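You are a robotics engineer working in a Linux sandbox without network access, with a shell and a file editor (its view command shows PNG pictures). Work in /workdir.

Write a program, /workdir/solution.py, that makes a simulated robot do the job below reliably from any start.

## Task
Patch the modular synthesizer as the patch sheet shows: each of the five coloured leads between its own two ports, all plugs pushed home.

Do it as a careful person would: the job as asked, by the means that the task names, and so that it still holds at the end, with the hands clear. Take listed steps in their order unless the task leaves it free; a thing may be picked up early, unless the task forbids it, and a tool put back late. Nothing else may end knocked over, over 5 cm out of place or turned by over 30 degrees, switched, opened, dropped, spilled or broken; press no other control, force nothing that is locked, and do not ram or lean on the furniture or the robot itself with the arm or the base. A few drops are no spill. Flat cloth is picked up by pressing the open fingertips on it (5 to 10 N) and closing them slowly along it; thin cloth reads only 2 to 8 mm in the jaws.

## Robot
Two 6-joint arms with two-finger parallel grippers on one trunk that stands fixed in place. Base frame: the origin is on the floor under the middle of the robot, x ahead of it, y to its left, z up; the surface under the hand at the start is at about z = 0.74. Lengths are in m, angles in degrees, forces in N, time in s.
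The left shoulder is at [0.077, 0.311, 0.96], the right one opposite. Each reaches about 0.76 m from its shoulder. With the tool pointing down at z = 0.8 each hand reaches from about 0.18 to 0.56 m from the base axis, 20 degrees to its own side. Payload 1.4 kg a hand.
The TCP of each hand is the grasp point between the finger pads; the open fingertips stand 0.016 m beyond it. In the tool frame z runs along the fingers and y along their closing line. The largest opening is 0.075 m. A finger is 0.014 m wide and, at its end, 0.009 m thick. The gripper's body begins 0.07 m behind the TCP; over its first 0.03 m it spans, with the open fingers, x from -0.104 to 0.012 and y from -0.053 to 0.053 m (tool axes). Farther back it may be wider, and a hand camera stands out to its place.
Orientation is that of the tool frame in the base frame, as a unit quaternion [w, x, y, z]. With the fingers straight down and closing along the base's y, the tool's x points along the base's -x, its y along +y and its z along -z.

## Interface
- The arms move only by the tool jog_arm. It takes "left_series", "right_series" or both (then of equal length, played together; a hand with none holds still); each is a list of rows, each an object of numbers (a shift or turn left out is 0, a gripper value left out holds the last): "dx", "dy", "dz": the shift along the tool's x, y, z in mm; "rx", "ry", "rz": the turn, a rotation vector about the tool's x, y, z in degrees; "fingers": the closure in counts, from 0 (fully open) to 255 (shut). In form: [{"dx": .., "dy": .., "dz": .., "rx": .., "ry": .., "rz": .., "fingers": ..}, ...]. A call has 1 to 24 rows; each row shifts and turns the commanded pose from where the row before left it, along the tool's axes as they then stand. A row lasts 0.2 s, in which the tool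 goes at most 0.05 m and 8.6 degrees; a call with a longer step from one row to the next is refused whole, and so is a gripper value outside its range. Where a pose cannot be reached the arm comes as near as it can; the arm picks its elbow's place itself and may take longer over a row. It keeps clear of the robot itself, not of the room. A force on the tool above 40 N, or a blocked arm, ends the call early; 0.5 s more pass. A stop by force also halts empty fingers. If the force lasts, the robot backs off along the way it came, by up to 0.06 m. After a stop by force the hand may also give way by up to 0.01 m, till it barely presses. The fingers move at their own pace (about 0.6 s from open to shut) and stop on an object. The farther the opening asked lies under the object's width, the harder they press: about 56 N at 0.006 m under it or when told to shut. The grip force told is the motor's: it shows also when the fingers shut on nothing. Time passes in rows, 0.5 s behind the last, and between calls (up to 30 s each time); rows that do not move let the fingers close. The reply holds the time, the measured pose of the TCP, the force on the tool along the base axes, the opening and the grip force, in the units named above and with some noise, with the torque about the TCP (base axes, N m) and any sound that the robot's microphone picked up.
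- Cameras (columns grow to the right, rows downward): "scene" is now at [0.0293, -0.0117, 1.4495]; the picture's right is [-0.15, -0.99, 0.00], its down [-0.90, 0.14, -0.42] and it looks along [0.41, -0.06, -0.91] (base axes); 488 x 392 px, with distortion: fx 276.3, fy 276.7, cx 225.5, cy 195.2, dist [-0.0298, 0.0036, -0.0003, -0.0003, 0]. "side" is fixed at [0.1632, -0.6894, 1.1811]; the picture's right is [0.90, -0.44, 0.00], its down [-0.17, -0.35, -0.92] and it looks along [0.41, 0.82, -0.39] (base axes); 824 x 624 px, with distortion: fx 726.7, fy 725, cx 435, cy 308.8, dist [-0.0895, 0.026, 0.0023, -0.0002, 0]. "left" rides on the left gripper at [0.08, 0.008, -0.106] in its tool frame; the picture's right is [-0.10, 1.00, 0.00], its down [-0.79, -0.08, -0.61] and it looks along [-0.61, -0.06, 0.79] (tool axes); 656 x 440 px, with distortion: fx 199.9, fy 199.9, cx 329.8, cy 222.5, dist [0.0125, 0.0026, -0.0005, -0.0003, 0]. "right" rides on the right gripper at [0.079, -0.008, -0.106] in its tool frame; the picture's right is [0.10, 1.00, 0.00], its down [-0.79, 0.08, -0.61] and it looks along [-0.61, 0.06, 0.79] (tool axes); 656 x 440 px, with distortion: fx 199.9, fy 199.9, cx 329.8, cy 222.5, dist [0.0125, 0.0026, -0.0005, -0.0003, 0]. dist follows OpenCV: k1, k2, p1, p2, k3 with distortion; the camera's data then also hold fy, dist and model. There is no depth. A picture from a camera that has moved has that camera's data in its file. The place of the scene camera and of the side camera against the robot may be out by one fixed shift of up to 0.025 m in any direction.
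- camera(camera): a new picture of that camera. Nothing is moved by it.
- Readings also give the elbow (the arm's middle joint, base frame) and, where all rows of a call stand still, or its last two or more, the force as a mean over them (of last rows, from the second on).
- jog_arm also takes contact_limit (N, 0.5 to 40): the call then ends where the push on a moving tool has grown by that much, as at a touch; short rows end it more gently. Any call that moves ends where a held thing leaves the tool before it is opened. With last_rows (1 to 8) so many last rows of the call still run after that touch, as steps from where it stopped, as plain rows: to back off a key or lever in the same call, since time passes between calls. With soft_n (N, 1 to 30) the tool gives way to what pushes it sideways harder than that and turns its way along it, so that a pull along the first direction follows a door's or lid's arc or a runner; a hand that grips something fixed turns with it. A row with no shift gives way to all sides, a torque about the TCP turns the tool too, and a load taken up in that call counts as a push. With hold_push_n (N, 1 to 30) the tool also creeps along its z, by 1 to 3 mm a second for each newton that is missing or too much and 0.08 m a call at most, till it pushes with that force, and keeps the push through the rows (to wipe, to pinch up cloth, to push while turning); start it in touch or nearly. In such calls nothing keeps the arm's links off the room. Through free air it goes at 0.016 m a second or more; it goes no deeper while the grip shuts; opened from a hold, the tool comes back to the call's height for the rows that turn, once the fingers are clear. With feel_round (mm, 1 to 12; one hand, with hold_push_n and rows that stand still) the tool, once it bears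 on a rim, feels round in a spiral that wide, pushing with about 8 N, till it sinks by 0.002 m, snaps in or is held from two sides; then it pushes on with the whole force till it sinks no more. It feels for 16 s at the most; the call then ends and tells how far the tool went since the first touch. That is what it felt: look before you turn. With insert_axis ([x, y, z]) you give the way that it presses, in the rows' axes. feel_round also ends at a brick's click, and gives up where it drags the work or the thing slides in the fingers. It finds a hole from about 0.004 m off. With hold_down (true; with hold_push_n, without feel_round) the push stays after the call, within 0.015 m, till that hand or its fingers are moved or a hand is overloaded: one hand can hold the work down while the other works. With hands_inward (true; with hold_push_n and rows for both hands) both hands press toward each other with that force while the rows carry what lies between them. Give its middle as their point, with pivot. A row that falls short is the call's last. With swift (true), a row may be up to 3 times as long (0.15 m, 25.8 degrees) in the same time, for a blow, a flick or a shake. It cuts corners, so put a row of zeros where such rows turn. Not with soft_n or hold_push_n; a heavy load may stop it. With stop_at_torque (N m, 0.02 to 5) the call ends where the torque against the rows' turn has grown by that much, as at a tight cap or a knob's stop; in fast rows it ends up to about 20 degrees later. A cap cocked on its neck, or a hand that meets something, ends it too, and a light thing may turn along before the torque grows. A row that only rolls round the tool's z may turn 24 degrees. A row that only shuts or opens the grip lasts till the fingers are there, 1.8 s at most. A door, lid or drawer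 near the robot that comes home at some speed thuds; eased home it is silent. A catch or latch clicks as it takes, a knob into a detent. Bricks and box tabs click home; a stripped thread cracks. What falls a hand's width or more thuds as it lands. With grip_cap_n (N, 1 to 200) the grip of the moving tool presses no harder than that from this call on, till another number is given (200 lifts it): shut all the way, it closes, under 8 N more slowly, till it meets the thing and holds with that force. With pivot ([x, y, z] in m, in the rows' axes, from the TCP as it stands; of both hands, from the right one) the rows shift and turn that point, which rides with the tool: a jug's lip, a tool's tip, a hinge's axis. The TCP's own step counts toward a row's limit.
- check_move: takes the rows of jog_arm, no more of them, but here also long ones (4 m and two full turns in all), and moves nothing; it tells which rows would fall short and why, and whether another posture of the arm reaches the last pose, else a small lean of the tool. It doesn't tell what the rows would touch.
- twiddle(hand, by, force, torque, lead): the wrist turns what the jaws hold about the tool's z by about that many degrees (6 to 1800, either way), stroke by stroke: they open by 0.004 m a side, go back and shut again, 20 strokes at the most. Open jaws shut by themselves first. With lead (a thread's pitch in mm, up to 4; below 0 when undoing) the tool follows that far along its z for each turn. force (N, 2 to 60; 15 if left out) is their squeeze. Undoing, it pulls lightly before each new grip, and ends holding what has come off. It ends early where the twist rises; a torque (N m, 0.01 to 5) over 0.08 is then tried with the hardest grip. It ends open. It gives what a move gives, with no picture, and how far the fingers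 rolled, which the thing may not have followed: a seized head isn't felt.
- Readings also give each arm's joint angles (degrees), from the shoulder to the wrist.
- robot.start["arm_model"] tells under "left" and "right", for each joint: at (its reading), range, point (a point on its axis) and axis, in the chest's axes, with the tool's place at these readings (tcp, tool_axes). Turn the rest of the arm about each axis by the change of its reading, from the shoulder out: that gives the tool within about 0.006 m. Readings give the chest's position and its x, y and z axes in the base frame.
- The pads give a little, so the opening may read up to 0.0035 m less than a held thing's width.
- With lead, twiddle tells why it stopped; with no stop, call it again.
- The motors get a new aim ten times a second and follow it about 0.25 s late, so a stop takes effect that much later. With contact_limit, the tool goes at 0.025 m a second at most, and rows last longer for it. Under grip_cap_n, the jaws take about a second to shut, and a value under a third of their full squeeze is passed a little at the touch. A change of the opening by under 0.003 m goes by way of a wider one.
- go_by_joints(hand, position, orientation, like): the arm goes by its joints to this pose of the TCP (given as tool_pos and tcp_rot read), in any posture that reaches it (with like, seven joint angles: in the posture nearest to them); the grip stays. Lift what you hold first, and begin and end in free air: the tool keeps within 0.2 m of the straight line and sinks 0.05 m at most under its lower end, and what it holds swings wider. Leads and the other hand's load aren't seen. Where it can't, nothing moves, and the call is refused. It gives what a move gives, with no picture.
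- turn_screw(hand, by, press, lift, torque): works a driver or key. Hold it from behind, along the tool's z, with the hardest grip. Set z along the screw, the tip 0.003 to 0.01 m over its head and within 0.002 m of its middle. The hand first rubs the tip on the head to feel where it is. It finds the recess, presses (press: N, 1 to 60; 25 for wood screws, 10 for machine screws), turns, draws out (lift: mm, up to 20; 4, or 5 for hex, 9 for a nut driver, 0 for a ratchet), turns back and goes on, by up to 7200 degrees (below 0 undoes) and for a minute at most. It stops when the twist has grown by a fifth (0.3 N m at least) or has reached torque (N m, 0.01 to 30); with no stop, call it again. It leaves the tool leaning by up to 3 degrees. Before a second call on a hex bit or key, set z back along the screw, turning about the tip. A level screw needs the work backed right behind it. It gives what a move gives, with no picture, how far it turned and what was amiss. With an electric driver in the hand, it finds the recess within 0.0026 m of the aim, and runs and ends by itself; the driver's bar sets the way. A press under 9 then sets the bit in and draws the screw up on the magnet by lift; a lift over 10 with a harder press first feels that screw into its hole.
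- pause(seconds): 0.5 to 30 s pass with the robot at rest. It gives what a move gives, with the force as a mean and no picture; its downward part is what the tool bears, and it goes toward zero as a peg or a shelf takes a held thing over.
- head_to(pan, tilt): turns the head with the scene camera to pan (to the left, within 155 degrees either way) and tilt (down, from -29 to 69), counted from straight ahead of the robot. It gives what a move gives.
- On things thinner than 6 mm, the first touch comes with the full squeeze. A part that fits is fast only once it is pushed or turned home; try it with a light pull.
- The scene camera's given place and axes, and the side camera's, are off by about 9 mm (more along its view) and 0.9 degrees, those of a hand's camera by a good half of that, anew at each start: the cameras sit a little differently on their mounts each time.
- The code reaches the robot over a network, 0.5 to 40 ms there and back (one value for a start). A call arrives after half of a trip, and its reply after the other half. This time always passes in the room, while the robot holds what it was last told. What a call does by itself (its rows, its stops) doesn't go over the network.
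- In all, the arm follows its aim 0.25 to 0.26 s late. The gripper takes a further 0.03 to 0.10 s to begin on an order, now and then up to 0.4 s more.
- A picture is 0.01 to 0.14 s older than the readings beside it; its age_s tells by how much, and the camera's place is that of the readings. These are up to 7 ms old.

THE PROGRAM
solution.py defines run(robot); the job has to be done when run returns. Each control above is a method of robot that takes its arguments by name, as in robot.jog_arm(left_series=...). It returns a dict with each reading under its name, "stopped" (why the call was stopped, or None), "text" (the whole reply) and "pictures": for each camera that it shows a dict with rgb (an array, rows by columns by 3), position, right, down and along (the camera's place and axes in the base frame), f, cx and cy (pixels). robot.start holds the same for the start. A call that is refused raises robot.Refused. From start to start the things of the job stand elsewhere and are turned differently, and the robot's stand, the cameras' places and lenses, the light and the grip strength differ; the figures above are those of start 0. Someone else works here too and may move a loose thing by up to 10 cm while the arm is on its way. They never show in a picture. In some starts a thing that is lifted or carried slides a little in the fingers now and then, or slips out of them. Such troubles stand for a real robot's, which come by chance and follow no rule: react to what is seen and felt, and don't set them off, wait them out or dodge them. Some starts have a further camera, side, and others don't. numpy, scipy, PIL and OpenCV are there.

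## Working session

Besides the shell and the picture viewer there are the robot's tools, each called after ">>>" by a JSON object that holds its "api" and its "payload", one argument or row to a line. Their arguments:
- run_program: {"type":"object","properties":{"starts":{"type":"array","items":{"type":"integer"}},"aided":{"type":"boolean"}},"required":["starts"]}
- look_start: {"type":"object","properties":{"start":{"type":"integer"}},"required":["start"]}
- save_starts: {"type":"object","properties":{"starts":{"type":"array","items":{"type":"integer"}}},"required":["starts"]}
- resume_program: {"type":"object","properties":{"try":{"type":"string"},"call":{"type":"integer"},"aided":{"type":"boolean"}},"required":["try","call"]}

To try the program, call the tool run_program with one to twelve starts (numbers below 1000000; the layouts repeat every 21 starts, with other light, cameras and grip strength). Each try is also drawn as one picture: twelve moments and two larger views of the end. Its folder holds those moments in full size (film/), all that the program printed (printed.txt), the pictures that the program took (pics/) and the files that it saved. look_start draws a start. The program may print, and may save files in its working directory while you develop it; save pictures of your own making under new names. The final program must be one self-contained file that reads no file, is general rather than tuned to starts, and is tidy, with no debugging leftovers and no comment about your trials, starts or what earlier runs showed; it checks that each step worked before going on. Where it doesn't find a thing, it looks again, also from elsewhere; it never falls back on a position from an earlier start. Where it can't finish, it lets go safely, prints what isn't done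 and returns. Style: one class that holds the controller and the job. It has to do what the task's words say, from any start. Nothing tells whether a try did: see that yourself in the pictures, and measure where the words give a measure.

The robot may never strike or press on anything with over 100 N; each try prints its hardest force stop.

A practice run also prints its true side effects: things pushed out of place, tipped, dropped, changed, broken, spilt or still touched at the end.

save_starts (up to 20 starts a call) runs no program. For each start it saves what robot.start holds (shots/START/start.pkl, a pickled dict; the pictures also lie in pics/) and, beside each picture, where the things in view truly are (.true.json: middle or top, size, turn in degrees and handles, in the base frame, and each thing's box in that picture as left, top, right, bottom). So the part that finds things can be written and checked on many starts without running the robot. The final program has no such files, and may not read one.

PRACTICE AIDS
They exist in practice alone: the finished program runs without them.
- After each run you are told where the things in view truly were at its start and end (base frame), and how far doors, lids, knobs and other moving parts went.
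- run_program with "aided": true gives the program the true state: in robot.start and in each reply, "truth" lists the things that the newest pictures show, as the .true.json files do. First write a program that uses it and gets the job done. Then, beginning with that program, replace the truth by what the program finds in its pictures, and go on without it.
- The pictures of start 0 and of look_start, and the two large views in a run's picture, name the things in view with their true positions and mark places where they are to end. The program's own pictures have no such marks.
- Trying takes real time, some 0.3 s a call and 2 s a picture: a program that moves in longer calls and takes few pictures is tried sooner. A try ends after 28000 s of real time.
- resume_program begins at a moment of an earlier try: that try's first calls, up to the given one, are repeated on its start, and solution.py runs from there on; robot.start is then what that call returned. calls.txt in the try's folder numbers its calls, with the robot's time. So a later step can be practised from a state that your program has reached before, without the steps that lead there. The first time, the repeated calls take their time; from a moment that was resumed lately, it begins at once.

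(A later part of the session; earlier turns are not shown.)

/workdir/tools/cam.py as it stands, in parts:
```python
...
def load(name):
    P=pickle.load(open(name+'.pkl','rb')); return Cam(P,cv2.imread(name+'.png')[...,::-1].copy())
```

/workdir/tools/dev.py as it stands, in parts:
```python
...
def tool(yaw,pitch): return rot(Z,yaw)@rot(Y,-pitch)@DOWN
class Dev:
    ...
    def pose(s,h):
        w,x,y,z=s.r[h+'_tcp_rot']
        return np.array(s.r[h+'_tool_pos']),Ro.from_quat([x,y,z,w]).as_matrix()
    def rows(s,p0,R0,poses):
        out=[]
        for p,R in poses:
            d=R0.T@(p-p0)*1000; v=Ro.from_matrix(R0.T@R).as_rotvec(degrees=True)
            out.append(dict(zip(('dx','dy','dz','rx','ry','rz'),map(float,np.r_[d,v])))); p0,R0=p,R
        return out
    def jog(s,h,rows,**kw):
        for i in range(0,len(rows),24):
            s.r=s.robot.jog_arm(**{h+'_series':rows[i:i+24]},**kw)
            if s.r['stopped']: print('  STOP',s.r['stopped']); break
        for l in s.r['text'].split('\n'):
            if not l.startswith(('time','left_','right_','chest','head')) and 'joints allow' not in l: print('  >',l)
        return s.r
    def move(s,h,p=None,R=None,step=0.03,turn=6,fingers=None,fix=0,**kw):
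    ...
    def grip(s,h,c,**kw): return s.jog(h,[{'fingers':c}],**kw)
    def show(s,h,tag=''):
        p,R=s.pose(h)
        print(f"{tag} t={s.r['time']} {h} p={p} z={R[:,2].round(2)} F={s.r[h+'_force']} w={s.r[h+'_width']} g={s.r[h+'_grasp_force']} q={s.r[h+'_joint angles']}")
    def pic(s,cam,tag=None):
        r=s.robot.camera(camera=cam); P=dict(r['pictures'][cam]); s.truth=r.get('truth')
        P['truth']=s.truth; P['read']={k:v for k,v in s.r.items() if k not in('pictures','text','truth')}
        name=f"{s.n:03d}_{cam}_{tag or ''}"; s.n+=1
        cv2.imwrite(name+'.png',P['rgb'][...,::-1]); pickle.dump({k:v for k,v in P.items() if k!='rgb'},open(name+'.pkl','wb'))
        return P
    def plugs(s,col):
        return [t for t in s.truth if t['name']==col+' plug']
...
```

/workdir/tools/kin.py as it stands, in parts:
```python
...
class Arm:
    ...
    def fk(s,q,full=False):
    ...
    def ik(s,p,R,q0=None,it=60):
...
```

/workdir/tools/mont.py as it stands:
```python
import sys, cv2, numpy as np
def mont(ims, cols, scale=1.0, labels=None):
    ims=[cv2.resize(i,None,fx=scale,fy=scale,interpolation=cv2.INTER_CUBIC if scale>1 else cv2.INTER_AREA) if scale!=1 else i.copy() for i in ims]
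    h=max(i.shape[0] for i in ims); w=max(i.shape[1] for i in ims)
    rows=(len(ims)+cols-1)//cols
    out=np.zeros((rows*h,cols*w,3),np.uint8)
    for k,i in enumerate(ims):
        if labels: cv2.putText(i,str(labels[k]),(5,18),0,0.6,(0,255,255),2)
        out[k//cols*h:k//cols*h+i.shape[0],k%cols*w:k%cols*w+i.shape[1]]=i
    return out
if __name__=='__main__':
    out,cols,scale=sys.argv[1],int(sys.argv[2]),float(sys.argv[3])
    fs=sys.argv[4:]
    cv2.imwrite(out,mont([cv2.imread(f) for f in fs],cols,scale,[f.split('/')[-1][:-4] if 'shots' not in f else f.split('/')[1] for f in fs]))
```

>>> {"api": "resume_program", "payload": {
  "try": "009_start1",
  "call": 64,
  "aided": true
}}

```text
start 1: the program ran to its end; ended at 51 s after 8 calls; force stops 0; side effects: ms red lead a is still touched; ms red lead b is still touched; ms red lead is still touched; picture: runs/010_start1/film.png
truly, at the start (base frame, m): red synth lead middle [0.304, -0.059, 0.743]; red plug middle [0.4, -0.043, 0.746], turned -93.0 degrees; red plug middle [0.398, -0.085, 0.746], turned -93.0 degrees; yellow synth lead middle [0.39, 0.304, 0.743]; yellow plug middle [0.488, 0.304, 0.746], turned -103.0 degrees; yellow plug middle [0.479, 0.263, 0.746], turned -103.0 degrees; green synth lead middle [0.453, -0.21, 0.743]; green plug middle [0.551, -0.203, 0.746], turned -98.0 degrees; green plug middle [0.545, -0.245, 0.746], turned -98.0 degrees; blue synth lead middle [0.302, 0.119, 0.743]; blue plug middle [0.395, 0.149, 0.746], turned -84.0 degrees; blue plug middle [0.399, 0.108, 0.746], turned -84.0 degrees; white synth lead middle [0.279, 0.039, 0.743]; white plug middle [0.371, 0.073, 0.746], turned -82.0 degrees; white plug middle [0.377, 0.031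, 0.746], turned -82.0 degrees; low block middle [0.305, 0.368, 0.755], turned -94.0 degrees
truly, at the end (base frame, m): red synth lead middle [0.526, 0.086, 0.907]; red plug middle [0.557, 0.138, 0.815], turned 133.0 degrees; red plug middle [0.469, 0.008, 0.912], turned -50.0 degrees; yellow synth lead middle [0.39, 0.304, 0.743]; yellow plug middle [0.488, 0.304, 0.746], turned -103.0 degrees; yellow plug middle [0.479, 0.263, 0.746], turned -103.0 degrees; green synth lead middle [0.453, -0.21, 0.743]; green plug middle [0.551, -0.203, 0.746], turned -98.0 degrees; green plug middle [0.545, -0.245, 0.746], turned -98.0 degrees; blue synth lead middle [0.302, 0.119, 0.743]; blue plug middle [0.395, 0.149, 0.746], turned -84.0 degrees; blue plug middle [0.399, 0.108, 0.746], turned -84.0 degrees; white synth lead middle [0.279, 0.039, 0.743]; white plug middle [0.371, 0.073, 0.746], turned -82.0 degrees; white plug middle [0.377, 0.031, 0.746], turned -82.0 degrees; modular synthesizer middle [0.556, 0.048, 0.766], turned -86.0 degrees
[0.534 0.144 0.819]
[0.542 0.142 0.816]
 t=45.8 left p=[0.537  0.1433 0.8284] z=[ 0.64 -0.25 -0.72] F=[-7.7, -3.1, -0.4] w=0.0101 g=50.0 q=[17.5, 33.1, 0.0, 106.8, -3.6, 87.2, -2.7]
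  > the left tool went since the first touch: [0.011, -0.003, -0.0008]
 t=51.4 left p=[0.5512 0.139  0.8259] z=[ 0.7  -0.28 -0.66] F=[-6.7, -2.1, 8.9] w=0.0101 g=50.3 q=[17.4, 34.7, 0.0, 108.0, -11.2, 86.8, -2.6]
[([0.557, 0.138, 0.815], 133.0, 5), ([0.469, 0.008, 0.912], -50.0, 113)]
```

```bash
cd /workdir; python3 - <<'E'
import sys; sys.path.insert(0,'tools')
from cam import *
from mont import mont
import glob
g=lambda p: cv2.imread(glob.glob('runs/010_start1/'+p)[0])
z=lambda i,x,y,w: cv2.resize(i[y-w*2//3:y+w*2//3,x-w:x+w],(480,320),interpolation=cv2.INTER_CUBIC)
cv2.imwrite('v/a.png',mont([z(g('*left_aim.png'),322,195,50),z(g('*left_in.png'),322,195,50),z(g('*side_in.png'),550,320,60)],3))
E
```

```text
(no output)
```

View /workdir/v/a.png

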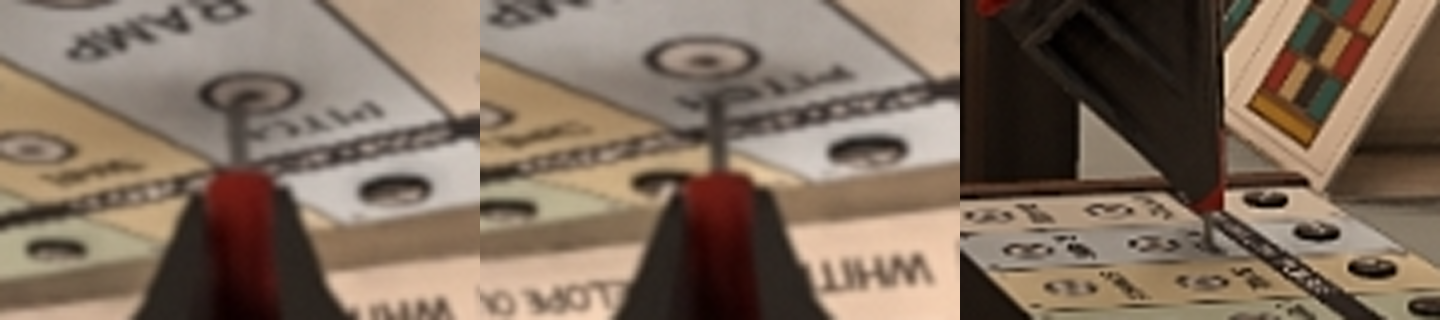

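```bash
cd /workdir
ls -l --time-style=full-iso runs/008_start1/{solution.py,printed.txt,film.png,0*.pkl} | awk '{print $7,$9}' | sed 's/runs.008_start1.//' | tr '\n' ' '; cat > e2.py <<'E'
def run(robot):
    d=Dev(robot); h='left'; log=[]
    pc,Rc=d.pose(h)
    def go(poses):
        nonlocal pc,Rc
        d.jog(h,d.rows(pc,Rc,poses)); pc,Rc=poses[-1]
        log.append((pc,Rc,{k:v for k,v in d.r.items() if k not in('pictures','text')}))
    p1,R1=np.array([0.50,0.10,0.87]),tool(-25,45); v=Ro.from_matrix(R1@Rc.T).as_rotvec(); p0,R0=pc,Rc
    go([(p0+(p1-p0)*t,Ro.from_rotvec(v*t).as_matrix()@R0) for t in np.arange(1,13)/12])
    rng=np.random.default_rng(0)
    for i in range(40):
        go([(p1+rng.normal(size=3)*0.004,Ro.from_rotvec(rng.normal(size=3)*0.015).as_matrix()@R1)])
    for i in range(4): go([(pc,Rc)])
    for ax in (X,Y,Z):
        for k in list(range(1,7))+list(range(5,-1,-1)): go([(p1+ax*k*0.0015,R1)])
    pickle.dump((robot.start['arm_model'],log),open('log.pkl','wb'))
E
cat tools/dev.py e2.py > solution.py
```

```text
09:06:12.221571763 000_side_grip.pkl 09:06:24.427480328 001_scene_sw.pkl 09:06:27.887668887 002_scene_sw.pkl 09:06:31.250593791 003_scene_sw.pkl 09:06:34.813265133 004_scene_sw.pkl 09:06:37.135669206 005_scene_sw.pkl 09:06:39.937559633 006_scene_sw.pkl 09:06:42.223669381 007_scene_sw.pkl 09:06:44.851954224 008_scene_sw.pkl 09:06:51.984830558 009_left_far.pkl 09:06:56.452131589 010_left_mid.pkl 09:07:00.245516297 011_left_near.pkl 09:07:02.336274797 012_side_.pkl 09:07:03.820114036 013_right_.pkl 00:00:00.000000000 film.png 09:07:00.245516297 printed.txt 09:05:57.916928046 solution.py 
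```

>>> {"api": "run_program", "payload": {
  "starts": [1]
}}

```text
start 1: the program ran to its end; ended at 61 s after 81 calls; force stops 0; side effects: none; picture: runs/011_start1/film.png
truly, at the start (base frame, m): red synth lead middle [0.304, -0.059, 0.743]; red plug middle [0.4, -0.043, 0.746], turned -93.0 degrees; red plug middle [0.398, -0.085, 0.746], turned -93.0 degrees; yellow synth lead middle [0.39, 0.304, 0.743]; yellow plug middle [0.488, 0.304, 0.746], turned -103.0 degrees; yellow plug middle [0.479, 0.263, 0.746], turned -103.0 degrees; green synth lead middle [0.453, -0.21, 0.743]; green plug middle [0.551, -0.203, 0.746], turned -98.0 degrees; green plug middle [0.545, -0.245, 0.746], turned -98.0 degrees; blue synth lead middle [0.302, 0.119, 0.743]; blue plug middle [0.395, 0.149, 0.746], turned -84.0 degrees; blue plug middle [0.399, 0.108, 0.746], turned -84.0 degrees; white synth lead middle [0.279, 0.039, 0.743]; white plug middle [0.371, 0.073, 0.746], turned -82.0 degrees; white plug middle [0.377, 0.031, 0.746], turned -82.0 degrees; low block middle [0.305, 0.368, 0.755], turned -94.0 degrees
truly, at the end (base frame, m): red synth lead middle [0.304, -0.059, 0.743]; red plug middle [0.4, -0.043, 0.746], turned -93.0 degrees; red plug middle [0.398, -0.085, 0.746], turned -93.0 degrees; yellow synth lead middle [0.39, 0.304, 0.743]; yellow plug middle [0.488, 0.304, 0.746], turned -103.0 degrees; yellow plug middle [0.479, 0.263, 0.746], turned -103.0 degrees; green synth lead middle [0.453, -0.21, 0.743]; green plug middle [0.551, -0.203, 0.746], turned -98.0 degrees; green plug middle [0.545, -0.245, 0.746], turned -98.0 degrees; blue synth lead middle [0.302, 0.119, 0.743]; blue plug middle [0.395, 0.149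, 0.746], turned -84.0 degrees; blue plug middle [0.399, 0.108, 0.746], turned -84.0 degrees; white synth lead middle [0.279, 0.039, 0.743]; white plug middle [0.371, 0.073, 0.746], turned -82.0 degrees; white plug middle [0.377, 0.031, 0.746], turned -82.0 degrees; modular synthesizer middle [0.556, 0.048, 0.766], turned -86.0 degrees
```

```bash
cd /workdir; ls -l --time-style=full-iso runs/011_start1/{solution.py,log.pkl} | awk '{print $7,$9}'; cat > /tmp/an.py <<'E'
import sys; sys.path.insert(0,'tools')
from kin import *
np.set_printoptions(precision=2,suppress=True,linewidth=200)
st=pickle.load(open('shots/1/start.pkl','rb')); A=Arm(st,'left')
_,log=pickle.load(open('runs/011_start1/log.pkl','rb'))
q0=np.array(log[0][2]['left_joint angles'])[[0,1,3,4,5,6]]
QC=[];Q=[];T=[];QR=[];E=[]
for pc,Rc,r in log:
    w,x,y,z=r['left_tcp_rot']; R=Ro.from_quat([x,y,z,w]).as_matrix(); p=np.array(r['left_tool_pos'])
    QC.append(A.ik(pc,Rc,q0)[0]); q=A.ik(p,R,q0)[0]; Q.append(q); QR.append(np.array(r['left_joint angles'])[[0,1,3,4,5,6]]); E.append((p-pc)*1000)
    pp,_,P,Ax=A.fk(q,True); T.append(np.cross(Ax,pp-P)@r['left_force']+Ax@r['left_moment'])
QC,Q,T,QR,E=map(np.array,(QC,Q,T,QR,E))
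print('ik-vs-read',(Q-QR).mean(0),(Q-QR).std(0))
D=Q-QC
print('mean',D.mean(0),'std',D.std(0)); print('pos err',E.mean(0),E.std(0))
for j in range(6):
    k,b=np.polyfit(np.radians(D[1:41,j]),T[1:41,j],1); print(j,'k',round(k,1),'b',round(b,2),'res',np.std(T[1:41,j]-k*np.radians(D[1:41,j])-b).round(2),'std T',T[1:41,j].std().round(2))
import cv2
im=np.full((600,1500,3),255,np.uint8)
for j in range(6):
    x0=(j%2)*750; y0=(j//2)*200+100; m=QC[1:,j].mean(); sc=90/np.abs(QC[1:,j]-m).max()
    for a,col in((QC,(0,0,255)),(Q,(255,0,0))):
        pts=np.c_[x0+np.arange(1,len(a))*9,y0-(a[1:,j]-m)*sc].astype(np.int32); cv2.polylines(im,[pts],False,col,1,cv2.LINE_AA)
    cv2.putText(im,f"J{j+1} +-{90/sc:.1f}",(x0+400,y0-70),0,0.6,(0,0,0))
cv2.imwrite('v/a.png',im)
E
python3 /tmp/an.py
```

```text
09:15:48.017880941 runs/011_start1/log.pkl
09:14:28.745335678 runs/011_start1/solution.py
ik-vs-read [ 0.02 -0.05  0.05  0.01  0.02  0.02] [0.04 0.04 0.07 0.08 0.07 0.05]
mean [ 0.05  0.2  -0.16  0.09  0.07 -0.09] std [0.17 0.36 0.33 0.39 0.24 0.23]
pos err [ 0.21 -0.23 -0.84] [0.9  1.3  2.45]
0 k 49.4 b 0.05 res 0.3 std T 0.35
1 k 14.8 b 0.08 res 0.44 std T 0.45
2 k 89.5 b 0.43 res 1.17 std T 1.3
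3 k -24.0 b 0.16 res 0.76 std T 0.79
4 k -3.0 b -0.02 res 0.11 std T 0.11
5 k 8.0 b 0.0 res 0.06 std T 0.07
```

View /workdir/v/a.png

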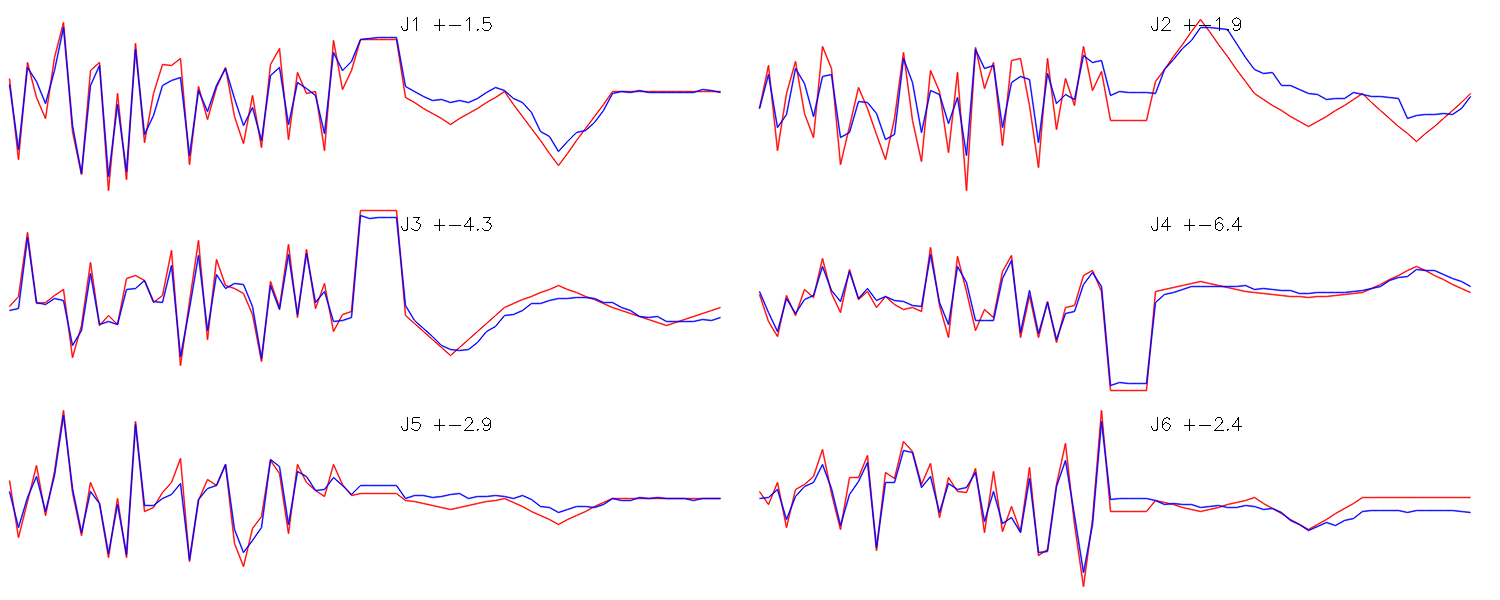

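```bash
cd /workdir; cat runs/010_start1/calls.txt | tail -9; (sed -n '/^class Arm/,/def margin/p' tools/kin.py) > tools/arm.py; cat > e2.py <<'E'
def run(robot):
    d=Dev(robot); h='left'; A=Arm(pickle.load(open('/workdir/shots/1/start.pkl','rb')),h)
    def tip():
        d.pic('scene'); t=min(d.plugs('red'),key=lambda t:t['centre'][2]); a=np.radians(t['yaw']+90); b=np.radians(t['tilt'])
        return np.array(t['centre'])+0.0255*np.array([np.cos(a)*np.sin(b),np.sin(a)*np.sin(b),-np.cos(b)])
    q0=np.array(d.r[h+'_joint angles'])[[0,1,3,4,5,6]]
    pc,Rc=d.pose(h); R=Rc
    def go(qs):
        nonlocal pc,Rc
        poses=[A.fk(q) for q in qs]; d.jog(h,d.rows(pc,Rc,poses)); pc,Rc=poses[-1]
    def meas(): return A.ik(*d.pose(h),q0)[0]
    lag=np.array([.2,.35,.35,.4,.25,.25])
    def dith(q): go([q+lag*a*np.array([1,1,-1,1,1,1]) for a in(2.2,2.2,-1.8,-1.8,1.4,1.4,-1,-1,0)])
    port=np.array([0.5413,0.1432,0.7895])
    qt=meas(); dith(qt)
    for i in range(2):
        t=tip(); p,_=d.pose(h); goal=p+port+[0,0,0.003]-t; print('tip',t-port)
        qg=A.ik(goal,R,q0)[0]; qt=qt+qg-meas(); dith(qt); print('  err',(d.pose(h)[0]-goal)*1000,(meas()-qg).round(2))
    t=tip(); print('tip',t-port); d.pic(h,'aim')
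    p0,_=d.pose(h); off=qt-meas()
    K=np.array([80,80,80,20,10,10.])
    for F in(0,2,4,7,10,14):
        p,_=d.pose(h); g=np.r_[p0[:2],min(p[2],p0[2]-0.003)]
        q=A.ik(g,R,q0)[0]; pp,_,P,Ax=A.fk(q,True); tau=np.cross(Ax,pp-0.025*Z-P)@(-F*Z)
        qc=q+off+np.degrees(tau/K); go([qc,qc])
        p,_=d.pose(h); q=meas(); pp,_,P,Ax=A.fk(q,True); T=np.cross(Ax,pp-P)@d.r[h+'_force']+Ax@d.r[h+'_moment']
        print(F,'moved',((p-p0)*1000).round(1),'tip',((tip()-port)*1000).round(1),'F',d.r[h+'_force'],'D',(q+off-qc).round(2),'T',T.round(2))
    d.pic(h,'in'); d.pic('side','in')
E
cat tools/dev.py tools/arm.py e2.py > solution.py
```

```text
64 44.3 s camera
65 45.0 s jog_arm
66 45.0 s camera
67 45.8 s jog_arm
68 45.8 s camera
69 45.8 s camera
70 51.4 s jog_arm
71 51.4 s camera
72 51.4 s camera
```

>>> {"api": "resume_program", "payload": {
  "try": "010_start1",
  "call": 69,
  "aided": true
}}

```text
start 1: the program ran to its end; ended at 59 s after 21 calls; force stops 0; side effects: ms red lead a is still touched; ms red lead b is still touched; ms red lead is still touched; picture: runs/012_start1/film.png
truly, at the start (base frame, m): red synth lead middle [0.304, -0.059, 0.743]; red plug middle [0.4, -0.043, 0.746], turned -93.0 degrees; red plug middle [0.398, -0.085, 0.746], turned -93.0 degrees; yellow synth lead middle [0.39, 0.304, 0.743]; yellow plug middle [0.488, 0.304, 0.746], turned -103.0 degrees; yellow plug middle [0.479, 0.263, 0.746], turned -103.0 degrees; green synth lead middle [0.453, -0.21, 0.743]; green plug middle [0.551, -0.203, 0.746], turned -98.0 degrees; green plug middle [0.545, -0.245, 0.746], turned -98.0 degrees; blue synth lead middle [0.302, 0.119, 0.743]; blue plug middle [0.395, 0.149, 0.746], turned -84.0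 degrees; blue plug middle [0.399, 0.108, 0.746], turned -84.0 degrees; white synth lead middle [0.279, 0.039, 0.743]; white plug middle [0.371, 0.073, 0.746], turned -82.0 degrees; white plug middle [0.377, 0.031, 0.746], turned -82.0 degrees; low block middle [0.305, 0.368, 0.755], turned -94.0 degrees
truly, at the end (base frame, m): red synth lead middle [0.52, 0.089, 0.899]; red plug middle [0.542, 0.145, 0.805], turned 134.0 degrees; red plug middle [0.467, 0.006, 0.911], turned -50.0 degrees; yellow synth lead middle [0.39, 0.304, 0.743]; yellow plug middle [0.488, 0.304, 0.746], turned -103.0 degrees; yellow plug middle [0.479, 0.263, 0.746], turned -103.0 degrees; green synth lead middle [0.453, -0.21, 0.743]; green plug middle [0.551, -0.203, 0.746], turned -98.0 degrees; green plug middle [0.545, -0.245, 0.746], turned -98.0 degrees; blue synth lead middle [0.302, 0.119, 0.743]; blue plug middle [0.395, 0.149, 0.746], turned -84.0 degrees; blue plug middle [0.399, 0.108, 0.746], turned -84.0 degrees; white synth lead middle [0.279, 0.039, 0.743]; white plug middle [0.371, 0.073, 0.746], turned -82.0 degrees; white plug middle [0.377, 0.031, 0.746], turned -82.0 degrees; modular synthesizer middle [0.556, 0.048, 0.766], turned -86.0 degrees
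tip [ 0.0017 -0.0011  0.    ]
  err [-0.16    1.2729 -1.2651] [-0.01  0.12  0.04  0.02  0.38  0.09]
tip [-0.0003  0.0009  0.001 ]
  err [-0.26    0.5729 -1.1651] [-0.01  0.09  0.15 -0.19  0.15  0.07]
tip [-0.0003  0.0009  0.002 ]
0 moved [ 0.7 -0.3  0.1] tip [-0.3  0.9  3. ] F [-3.0, -3.5, 0.3] D [ 0.02 -0.3  -0.3   0.49  0.03  0.01] T [ 2.28 -0.01  0.44  0.23 -0.42 -0.3 ]
2 moved [-0.6 -0.2 -3.8] tip [-0.3  0.9 -1. ] F [-2.4, -3.8, -0.1] D [ 0.05 -0.6  -0.58 -0.53  0.    0.16] T [ 2.35  0.06  0.3   0.11 -0.49 -0.27]
4 moved [ 0.  -0.6 -5.2] tip [-0.3  0.9 -2. ] F [-0.2, -4.0, 1.3] D [ 0.08 -1.17 -0.92 -1.8  -0.01  0.17] T [ 2.13 -0.87 -0.9  -0.49 -0.45 -0.29]
7 moved [ -0.5  -0.6 -10.8] tip [-0.3  0.9 -7. ] F [-1.6, -2.8, 3.3] D [ 0.1  -1.65 -1.55 -3.35 -0.05  0.31] T [ 1.76 -1.54 -0.89 -0.34 -0.36 -0.28]
10 moved [ -0.8  -0.5 -13.5] tip [-0.3  0.9 -8. ] F [-5.1, -2.4, 9.6] D [-0.04 -3.12 -2.29 -4.07 -0.54  0.34] T [ 2.09 -4.09 -1.75 -0.5  -0.46 -0.27]
14 moved [ -1.7  -1.  -16.3] tip [ -0.3   0.9 -10. ] F [-3.7, -3.0, 11.6] D [ 0.03 -4.64 -2.87 -5.96 -0.65  0.53] T [ 2.18 -5.25 -2.94 -1.09 -0.49 -0.29]
```

```bash
cd /workdir; cat > tools/z3.py <<'E'
import sys,glob; sys.path.insert(0,'/workdir/tools')
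from cam import *
from mont import mont
# z3.py run cols pat:x:y:w ...
run=glob.glob(f'/workdir/runs/{sys.argv[1]}*')[0]; ims=[];L=[]
for a in sys.argv[3:]:
    t=a.split(':')
    for f in sorted(glob.glob(f'{run}/*{t[0]}*.png')):
        i=cv2.imread(f)
        if len(t)>1:
            x,y,w=map(int,t[1:]); i=cv2.getRectSubPix(i,(2*w,w*4//3),(x,y))
        i=cv2.resize(i,(480,320),interpolation=cv2.INTER_CUBIC if i.shape[1]<480 else cv2.INTER_AREA); ims.append((255*(i/255.)**0.8).astype(np.uint8)); L.append(f.split('/')[-1][:-4])
cv2.imwrite('/workdir/v/a.png',mont(ims,int(sys.argv[2]),1,L))
E
python3 tools/z3.py 012 3 left_aim:322:195:50 left_in:322:195:50 side_in:535:325:50; tail -1 runs/012_start1/calls.txt
```

```text
90 58.8 s camera
```

View /workdir/v/a.png

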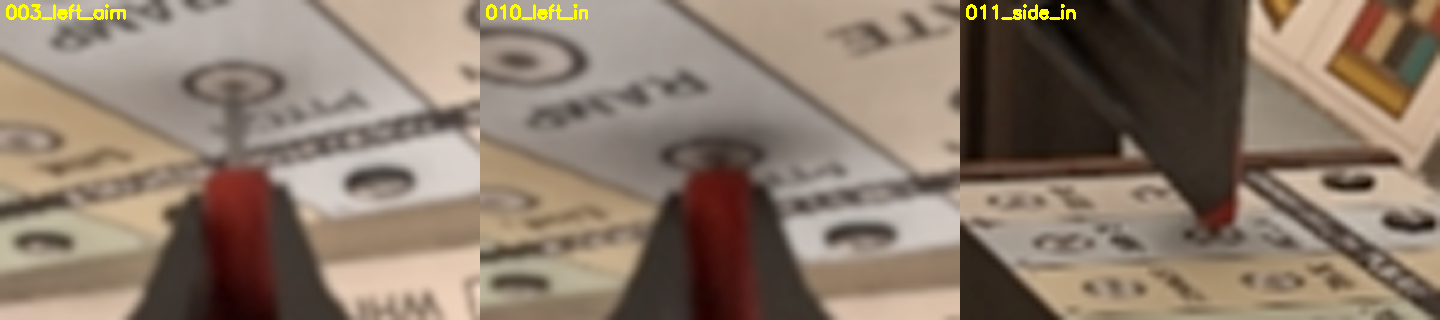

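```bash
cd /workdir; cat > e2.py <<'E'
def run(robot):
    d=Dev(robot); h='left'; A=Arm(pickle.load(open('/workdir/shots/1/start.pkl','rb')),h)
    def tp(): return [(t['centre'],t['yaw']+90,t['tilt']) for t in d.plugs('red')]
    q0=np.array(d.r[h+'_joint angles'])[[0,1,3,4,5,6]]
    def meas(): return A.ik(*d.pose(h),q0)[0]
    pc,Rc=A.fk(meas()-[0.03,-4.64,-2.87,-5.96,-0.65,0.53]); p0,R=d.pose(h)
    def go(qs):
        nonlocal pc,Rc
        poses=[A.fk(q) for q in qs]; d.jog(h,d.rows(pc,Rc,poses)); pc,Rc=poses[-1]
    K=np.array([80,80,80,20,10,10.])
    for F in(18,22,27,32,15,0):
        p,_=d.pose(h); g=np.r_[p0[:2],p[2]]
        q=A.ik(g,R,q0)[0]; pp,_,P,Ax=A.fk(q,True); tau=np.cross(Ax,pp-0.025*Z-P)@(-F*Z)
        qc=q+np.degrees(tau/K); go([qc,qc]); d.pic(h,f'F{F}')
        p,_=d.pose(h); q=meas()
        print(F,'moved',((p-p0)*1000).round(1),tp(),'F',d.r[h+'_force'],'D',(q-qc).round(2))
    d.grip(h,150); p,R=d.pose(h)
    d.move(h,p-0.04*R[:,2]); d.move(h,[0.36,0.25,0.92],tool(-25,30)); d.pic('side','left_gone'); print(tp())
    d.move('right',[0.42,0.03,0.85],tool(45,0)); d.pic('side','A_low'); print(tp())
    d.grip('right',100); p,R=d.pose('right'); d.move('right',p+[-0.03,-0.05,0.06]); robot.pause(seconds=3); d.pic('side','free'); print(tp()); d.pic('right','free'); d.pic('scene','free')
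E
cat tools/dev.py tools/arm.py e2.py > solution.py
```

```text
(no output)
```

>>> {"api": "resume_program", "payload": {
  "try": "012_start1",
  "call": 90,
  "aided": true
}}

```text
start 1: the program crashed; ended at 63 s after 9 calls; force stops 1, the hardest at 40 N; side effects: ms red lead a is still touched; ms red lead b is still touched; ms red lead is still touched; picture: runs/013_start1/film.png
truly, at the start (base frame, m): red synth lead middle [0.304, -0.059, 0.743]; red plug middle [0.4, -0.043, 0.746], turned -93.0 degrees; red plug middle [0.398, -0.085, 0.746], turned -93.0 degrees; yellow synth lead middle [0.39, 0.304, 0.743]; yellow plug middle [0.488, 0.304, 0.746], turned -103.0 degrees; yellow plug middle [0.479, 0.263, 0.746], turned -103.0 degrees; green synth lead middle [0.453, -0.21, 0.743]; green plug middle [0.551, -0.203, 0.746], turned -98.0 degrees; green plug middle [0.545, -0.245, 0.746], turned -98.0 degrees; blue synth lead middle [0.302, 0.119, 0.743]; blue plug middle [0.395, 0.149, 0.746], turned -84.0 degrees; blue plug middle [0.399, 0.108, 0.746], turned -84.0 degrees; white synth lead middle [0.279, 0.039, 0.743]; white plug middle [0.371, 0.073, 0.746], turned -82.0 degrees; white plug middle [0.377, 0.031, 0.746], turned -82.0 degrees; low block middle [0.305, 0.368, 0.755], turned -94.0 degrees
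truly, at the end (base frame, m): red synth lead middle [0.52, 0.091, 0.896]; red plug middle [0.542, 0.145, 0.802], turned 134.0 degrees; red plug middle [0.47, 0.01, 0.913], turned -49.0 degrees; yellow synth lead middle [0.39, 0.304, 0.743]; yellow plug middle [0.488, 0.304, 0.746], turned -103.0 degrees; yellow plug middle [0.479, 0.263, 0.746], turned -103.0 degrees; green synth lead middle [0.453, -0.21, 0.743]; green plug middle [0.551, -0.203, 0.746], turned -98.0 degrees; green plug middle [0.545, -0.245, 0.746], turned -98.0 degrees; blue synth lead middle [0.302, 0.119, 0.743]; blue plug middle [0.395, 0.149, 0.746], turned -84.0 degrees; blue plug middle [0.399, 0.108, 0.746], turned -84.0 degrees; white synth lead middle [0.279, 0.039, 0.743]; white plug middle [0.371, 0.073, 0.746], turned -82.0 degrees; white plug middle [0.377, 0.031, 0.746], turned -82.0 degrees; modular synthesizer middle [0.556, 0.048, 0.766], turned -86.0 degrees
  > heard: snap
18 moved [-0.5 -0.6 -4.8] [([0.542, 0.145, 0.802], 224.0, 4), ([0.467, 0.006, 0.911], 40.0, 112)] F [-5.5, -1.6, 16.6] D [-0.04 -5.48 -4.27 -7.29 -0.79  0.48]
22 moved [-0.9 -0.8 -6.4] [([0.542, 0.145, 0.802], 224.0, 4), ([0.467, 0.007, 0.911], 40.0, 113)] F [-9.9, -1.2, 24.7] D [-0.19 -7.35 -5.2  -8.36 -1.47  0.45]
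27 moved [ -4.7  -0.5 -13.4] [([0.542, 0.145, 0.802], 224.0, 4), ([0.467, 0.007, 0.911], 40.0, 113)] F [-12.6, 1.9, 28.9] D [ -0.14  -8.75  -5.7  -10.66  -1.71   0.69]
  STOP stopped in row 2 (left hand): the force on the tool passed its limit at 40 N (the readings are from after the stop); the commanded pose is now the measured one
  > stops so far: 1, the hardest at 40 N
  > stopped in row 2 (left hand): the force on the tool passed its limit at 40 N (the readings are from after the stop); the commanded pose is now the measured one
32 moved [ 0.2 -2.5 -1.8] [([0.542, 0.145, 0.802], 224.0, 4), ([0.471, 0.011, 0.914], 41.0, 114)] F [-3.6, 0.9, 5.2] D [ -0.12 -12.75  -6.85 -12.22  -2.14   0.01]
Traceback (most recent call last):
  File "solution.py", line 100, in run
    qc=q+np.degrees(tau/K); go([qc,qc]); d.pic(h,f'F{F}')
                            ~~^^^^^^^^^
  File "solution.py", line 95, in go
    poses=[A.fk(q) for q in qs]; d.jog(h,d.rows(pc,Rc,poses)); pc,Rc=poses[-1]
                                 ~~~~~^^^^^^^^^^^^^^^^^^^^^^^
  File "solution.py", line 22, in jog
    s.r=s.robot.jog_arm(**{h+'_series':rows[i:i+24]},**kw)
        ~~~~~~~~~~~~~~~^^^^^^^^^^^^^^^^^^^^^^^^^^^^^^^^^^^
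Refused: row 1 steps farther than a row can; nothing moved
```

```bash
cd /workdir
tail -9 runs/013_start1/calls.txt | head -3; cat > e2.py <<'E'
def run(robot):
    d=Dev(robot); h='left'; A=Arm(pickle.load(open('/workdir/shots/1/start.pkl','rb')),h)
    def tp(): return [(t['centre'],t['yaw']+90,t['tilt']) for t in d.plugs('red')]
    q0=np.array(d.r[h+'_joint angles'])[[0,1,3,4,5,6]]
    def meas(): return A.ik(*d.pose(h),q0)[0]
    pc,Rc=A.fk(meas()-[-0.04,-5.48,-4.27,-7.29,-0.79,0.48]); p0,R=d.pose(h)
    def go(qs):
        nonlocal pc,Rc
        poses=[A.fk(q) for q in qs]; d.jog(h,d.rows(pc,Rc,poses)); pc,Rc=poses[-1]
    qc=A.ik(pc,Rc,q0)[0]; q=A.ik(p0+0.004*Z,R,q0)[0]; go([qc+(q-qc)*t for t in(1/3,2/3,1)]); d.show(h); d.pic(h,'home'); print(tp())
    d.grip(h,150); p,R=d.pose(h); d.pic(h,'open'); print(tp())
    d.move(h,p-0.04*R[:,2]); d.pic(h,'back'); d.move(h,[0.36,0.25,0.92],tool(-25,30)); d.pic('side','left_gone'); print(tp())
    d.move('right',[0.42,0.03,0.85],tool(45,0)); d.pic('side','A_low'); print(tp())
    d.grip('right',100); p,R=d.pose('right'); d.move('right',p+[-0.03,-0.05,0.06]); robot.pause(seconds=3); d.pic('side','free'); print(tp()); d.pic('right','free'); d.pic('scene','free')
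E
cat tools/dev.py tools/arm.py e2.py > solution.py
```

```text
90 58.8 s camera
91 59.8 s jog_arm
92 59.8 s camera
```

>>> {"api": "resume_program", "payload": {
  "try": "013_start1",
  "call": 92,
  "aided": true
}}

```text
start 1: the program ran to its end; ended at 74 s after 16 calls; force stops 0; side effects: none; picture: runs/014_start1/film.png
truly, at the start (base frame, m): red synth lead middle [0.304, -0.059, 0.743]; red plug middle [0.4, -0.043, 0.746], turned -93.0 degrees; red plug middle [0.398, -0.085, 0.746], turned -93.0 degrees; yellow synth lead middle [0.39, 0.304, 0.743]; yellow plug middle [0.488, 0.304, 0.746], turned -103.0 degrees; yellow plug middle [0.479, 0.263, 0.746], turned -103.0 degrees; green synth lead middle [0.453, -0.21, 0.743]; green plug middle [0.551, -0.203, 0.746], turned -98.0 degrees; green plug middle [0.545, -0.245, 0.746], turned -98.0 degrees; blue synth lead middle [0.302, 0.119, 0.743]; blue plug middle [0.395, 0.149, 0.746], turned -84.0 degrees; blue plug middle [0.399, 0.108, 0.746], turned -84.0 degrees; white synth lead middle [0.279, 0.039, 0.743]; white plug middle [0.371, 0.073, 0.746], turned -82.0 degrees; white plug middle [0.377, 0.031, 0.746], turned -82.0 degrees; low block middle [0.305, 0.368, 0.755], turned -94.0 degrees
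truly, at the end (base frame, m): red synth lead middle [0.399, 0.021, 0.764]; red plug middle [0.406, 0.171, 0.796], turned -176.0 degrees; red plug middle [0.411, -0.087, 0.746], turned -50.0 degrees; yellow synth lead middle [0.39, 0.304, 0.743]; yellow plug middle [0.488, 0.304, 0.746], turned -103.0 degrees; yellow plug middle [0.479, 0.263, 0.746], turned -103.0 degrees; green synth lead middle [0.453, -0.21, 0.743]; green plug middle [0.551, -0.203, 0.746], turned -98.0 degrees; green plug middle [0.545, -0.245, 0.746], turned -98.0 degrees; blue synth lead middle [0.272, 0.114, 0.743]; blue plug middle [0.366, 0.146, 0.746], turned -83.0 degrees; blue plug middle [0.369, 0.103, 0.746], turned -82.0 degrees; white synth lead middle [0.279, 0.039, 0.743]; white plug middle [0.371, 0.073, 0.746], turned -82.0 degrees; white plug middle [0.377, 0.031, 0.746], turned -82.0 degrees; short block middle [0.385, 0.368, 0.767], turned -86.0 degrees
 t=61.0 left p=[0.5376 0.1452 0.8148] z=[ 0.64 -0.26 -0.72] F=[-7.1, -1.4, -4.8] w=0.0105 g=50.0 q=[17.1, 34.9, 0.0, 107.6, -6.2, 86.8, -2.2]
[([0.542, 0.145, 0.802], 224.0, 4), ([0.467, 0.007, 0.91], 40.0, 112)]
[([0.542, 0.144, 0.802], 226.0, 1), ([0.462, 0.002, 0.907], 40.0, 111)]
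  > heard: pop
[([0.394, 0.23, 0.9], 233.0, 8), ([0.445, 0.057, 0.928], 46.0, 117)]
  > heard: thud
[([0.409, 0.175, 0.796], 91.0, 90), ([0.409, -0.065, 0.791], 41.0, 39)]
[([0.406, 0.171, 0.796], -86.0, 90), ([0.411, -0.087, 0.746], 40.0, 90)]
```

```bash
cd /workdir; python3 tools/z3.py 014 4 left_home:322:195:50 left_open:322:195:50 left_back:322:205:100 side_left_gone:480:290:200 side_A_low:480:290:200 side_free:480:290:200 right_free scene_free:240:180:100
```

```text
(no output)
```

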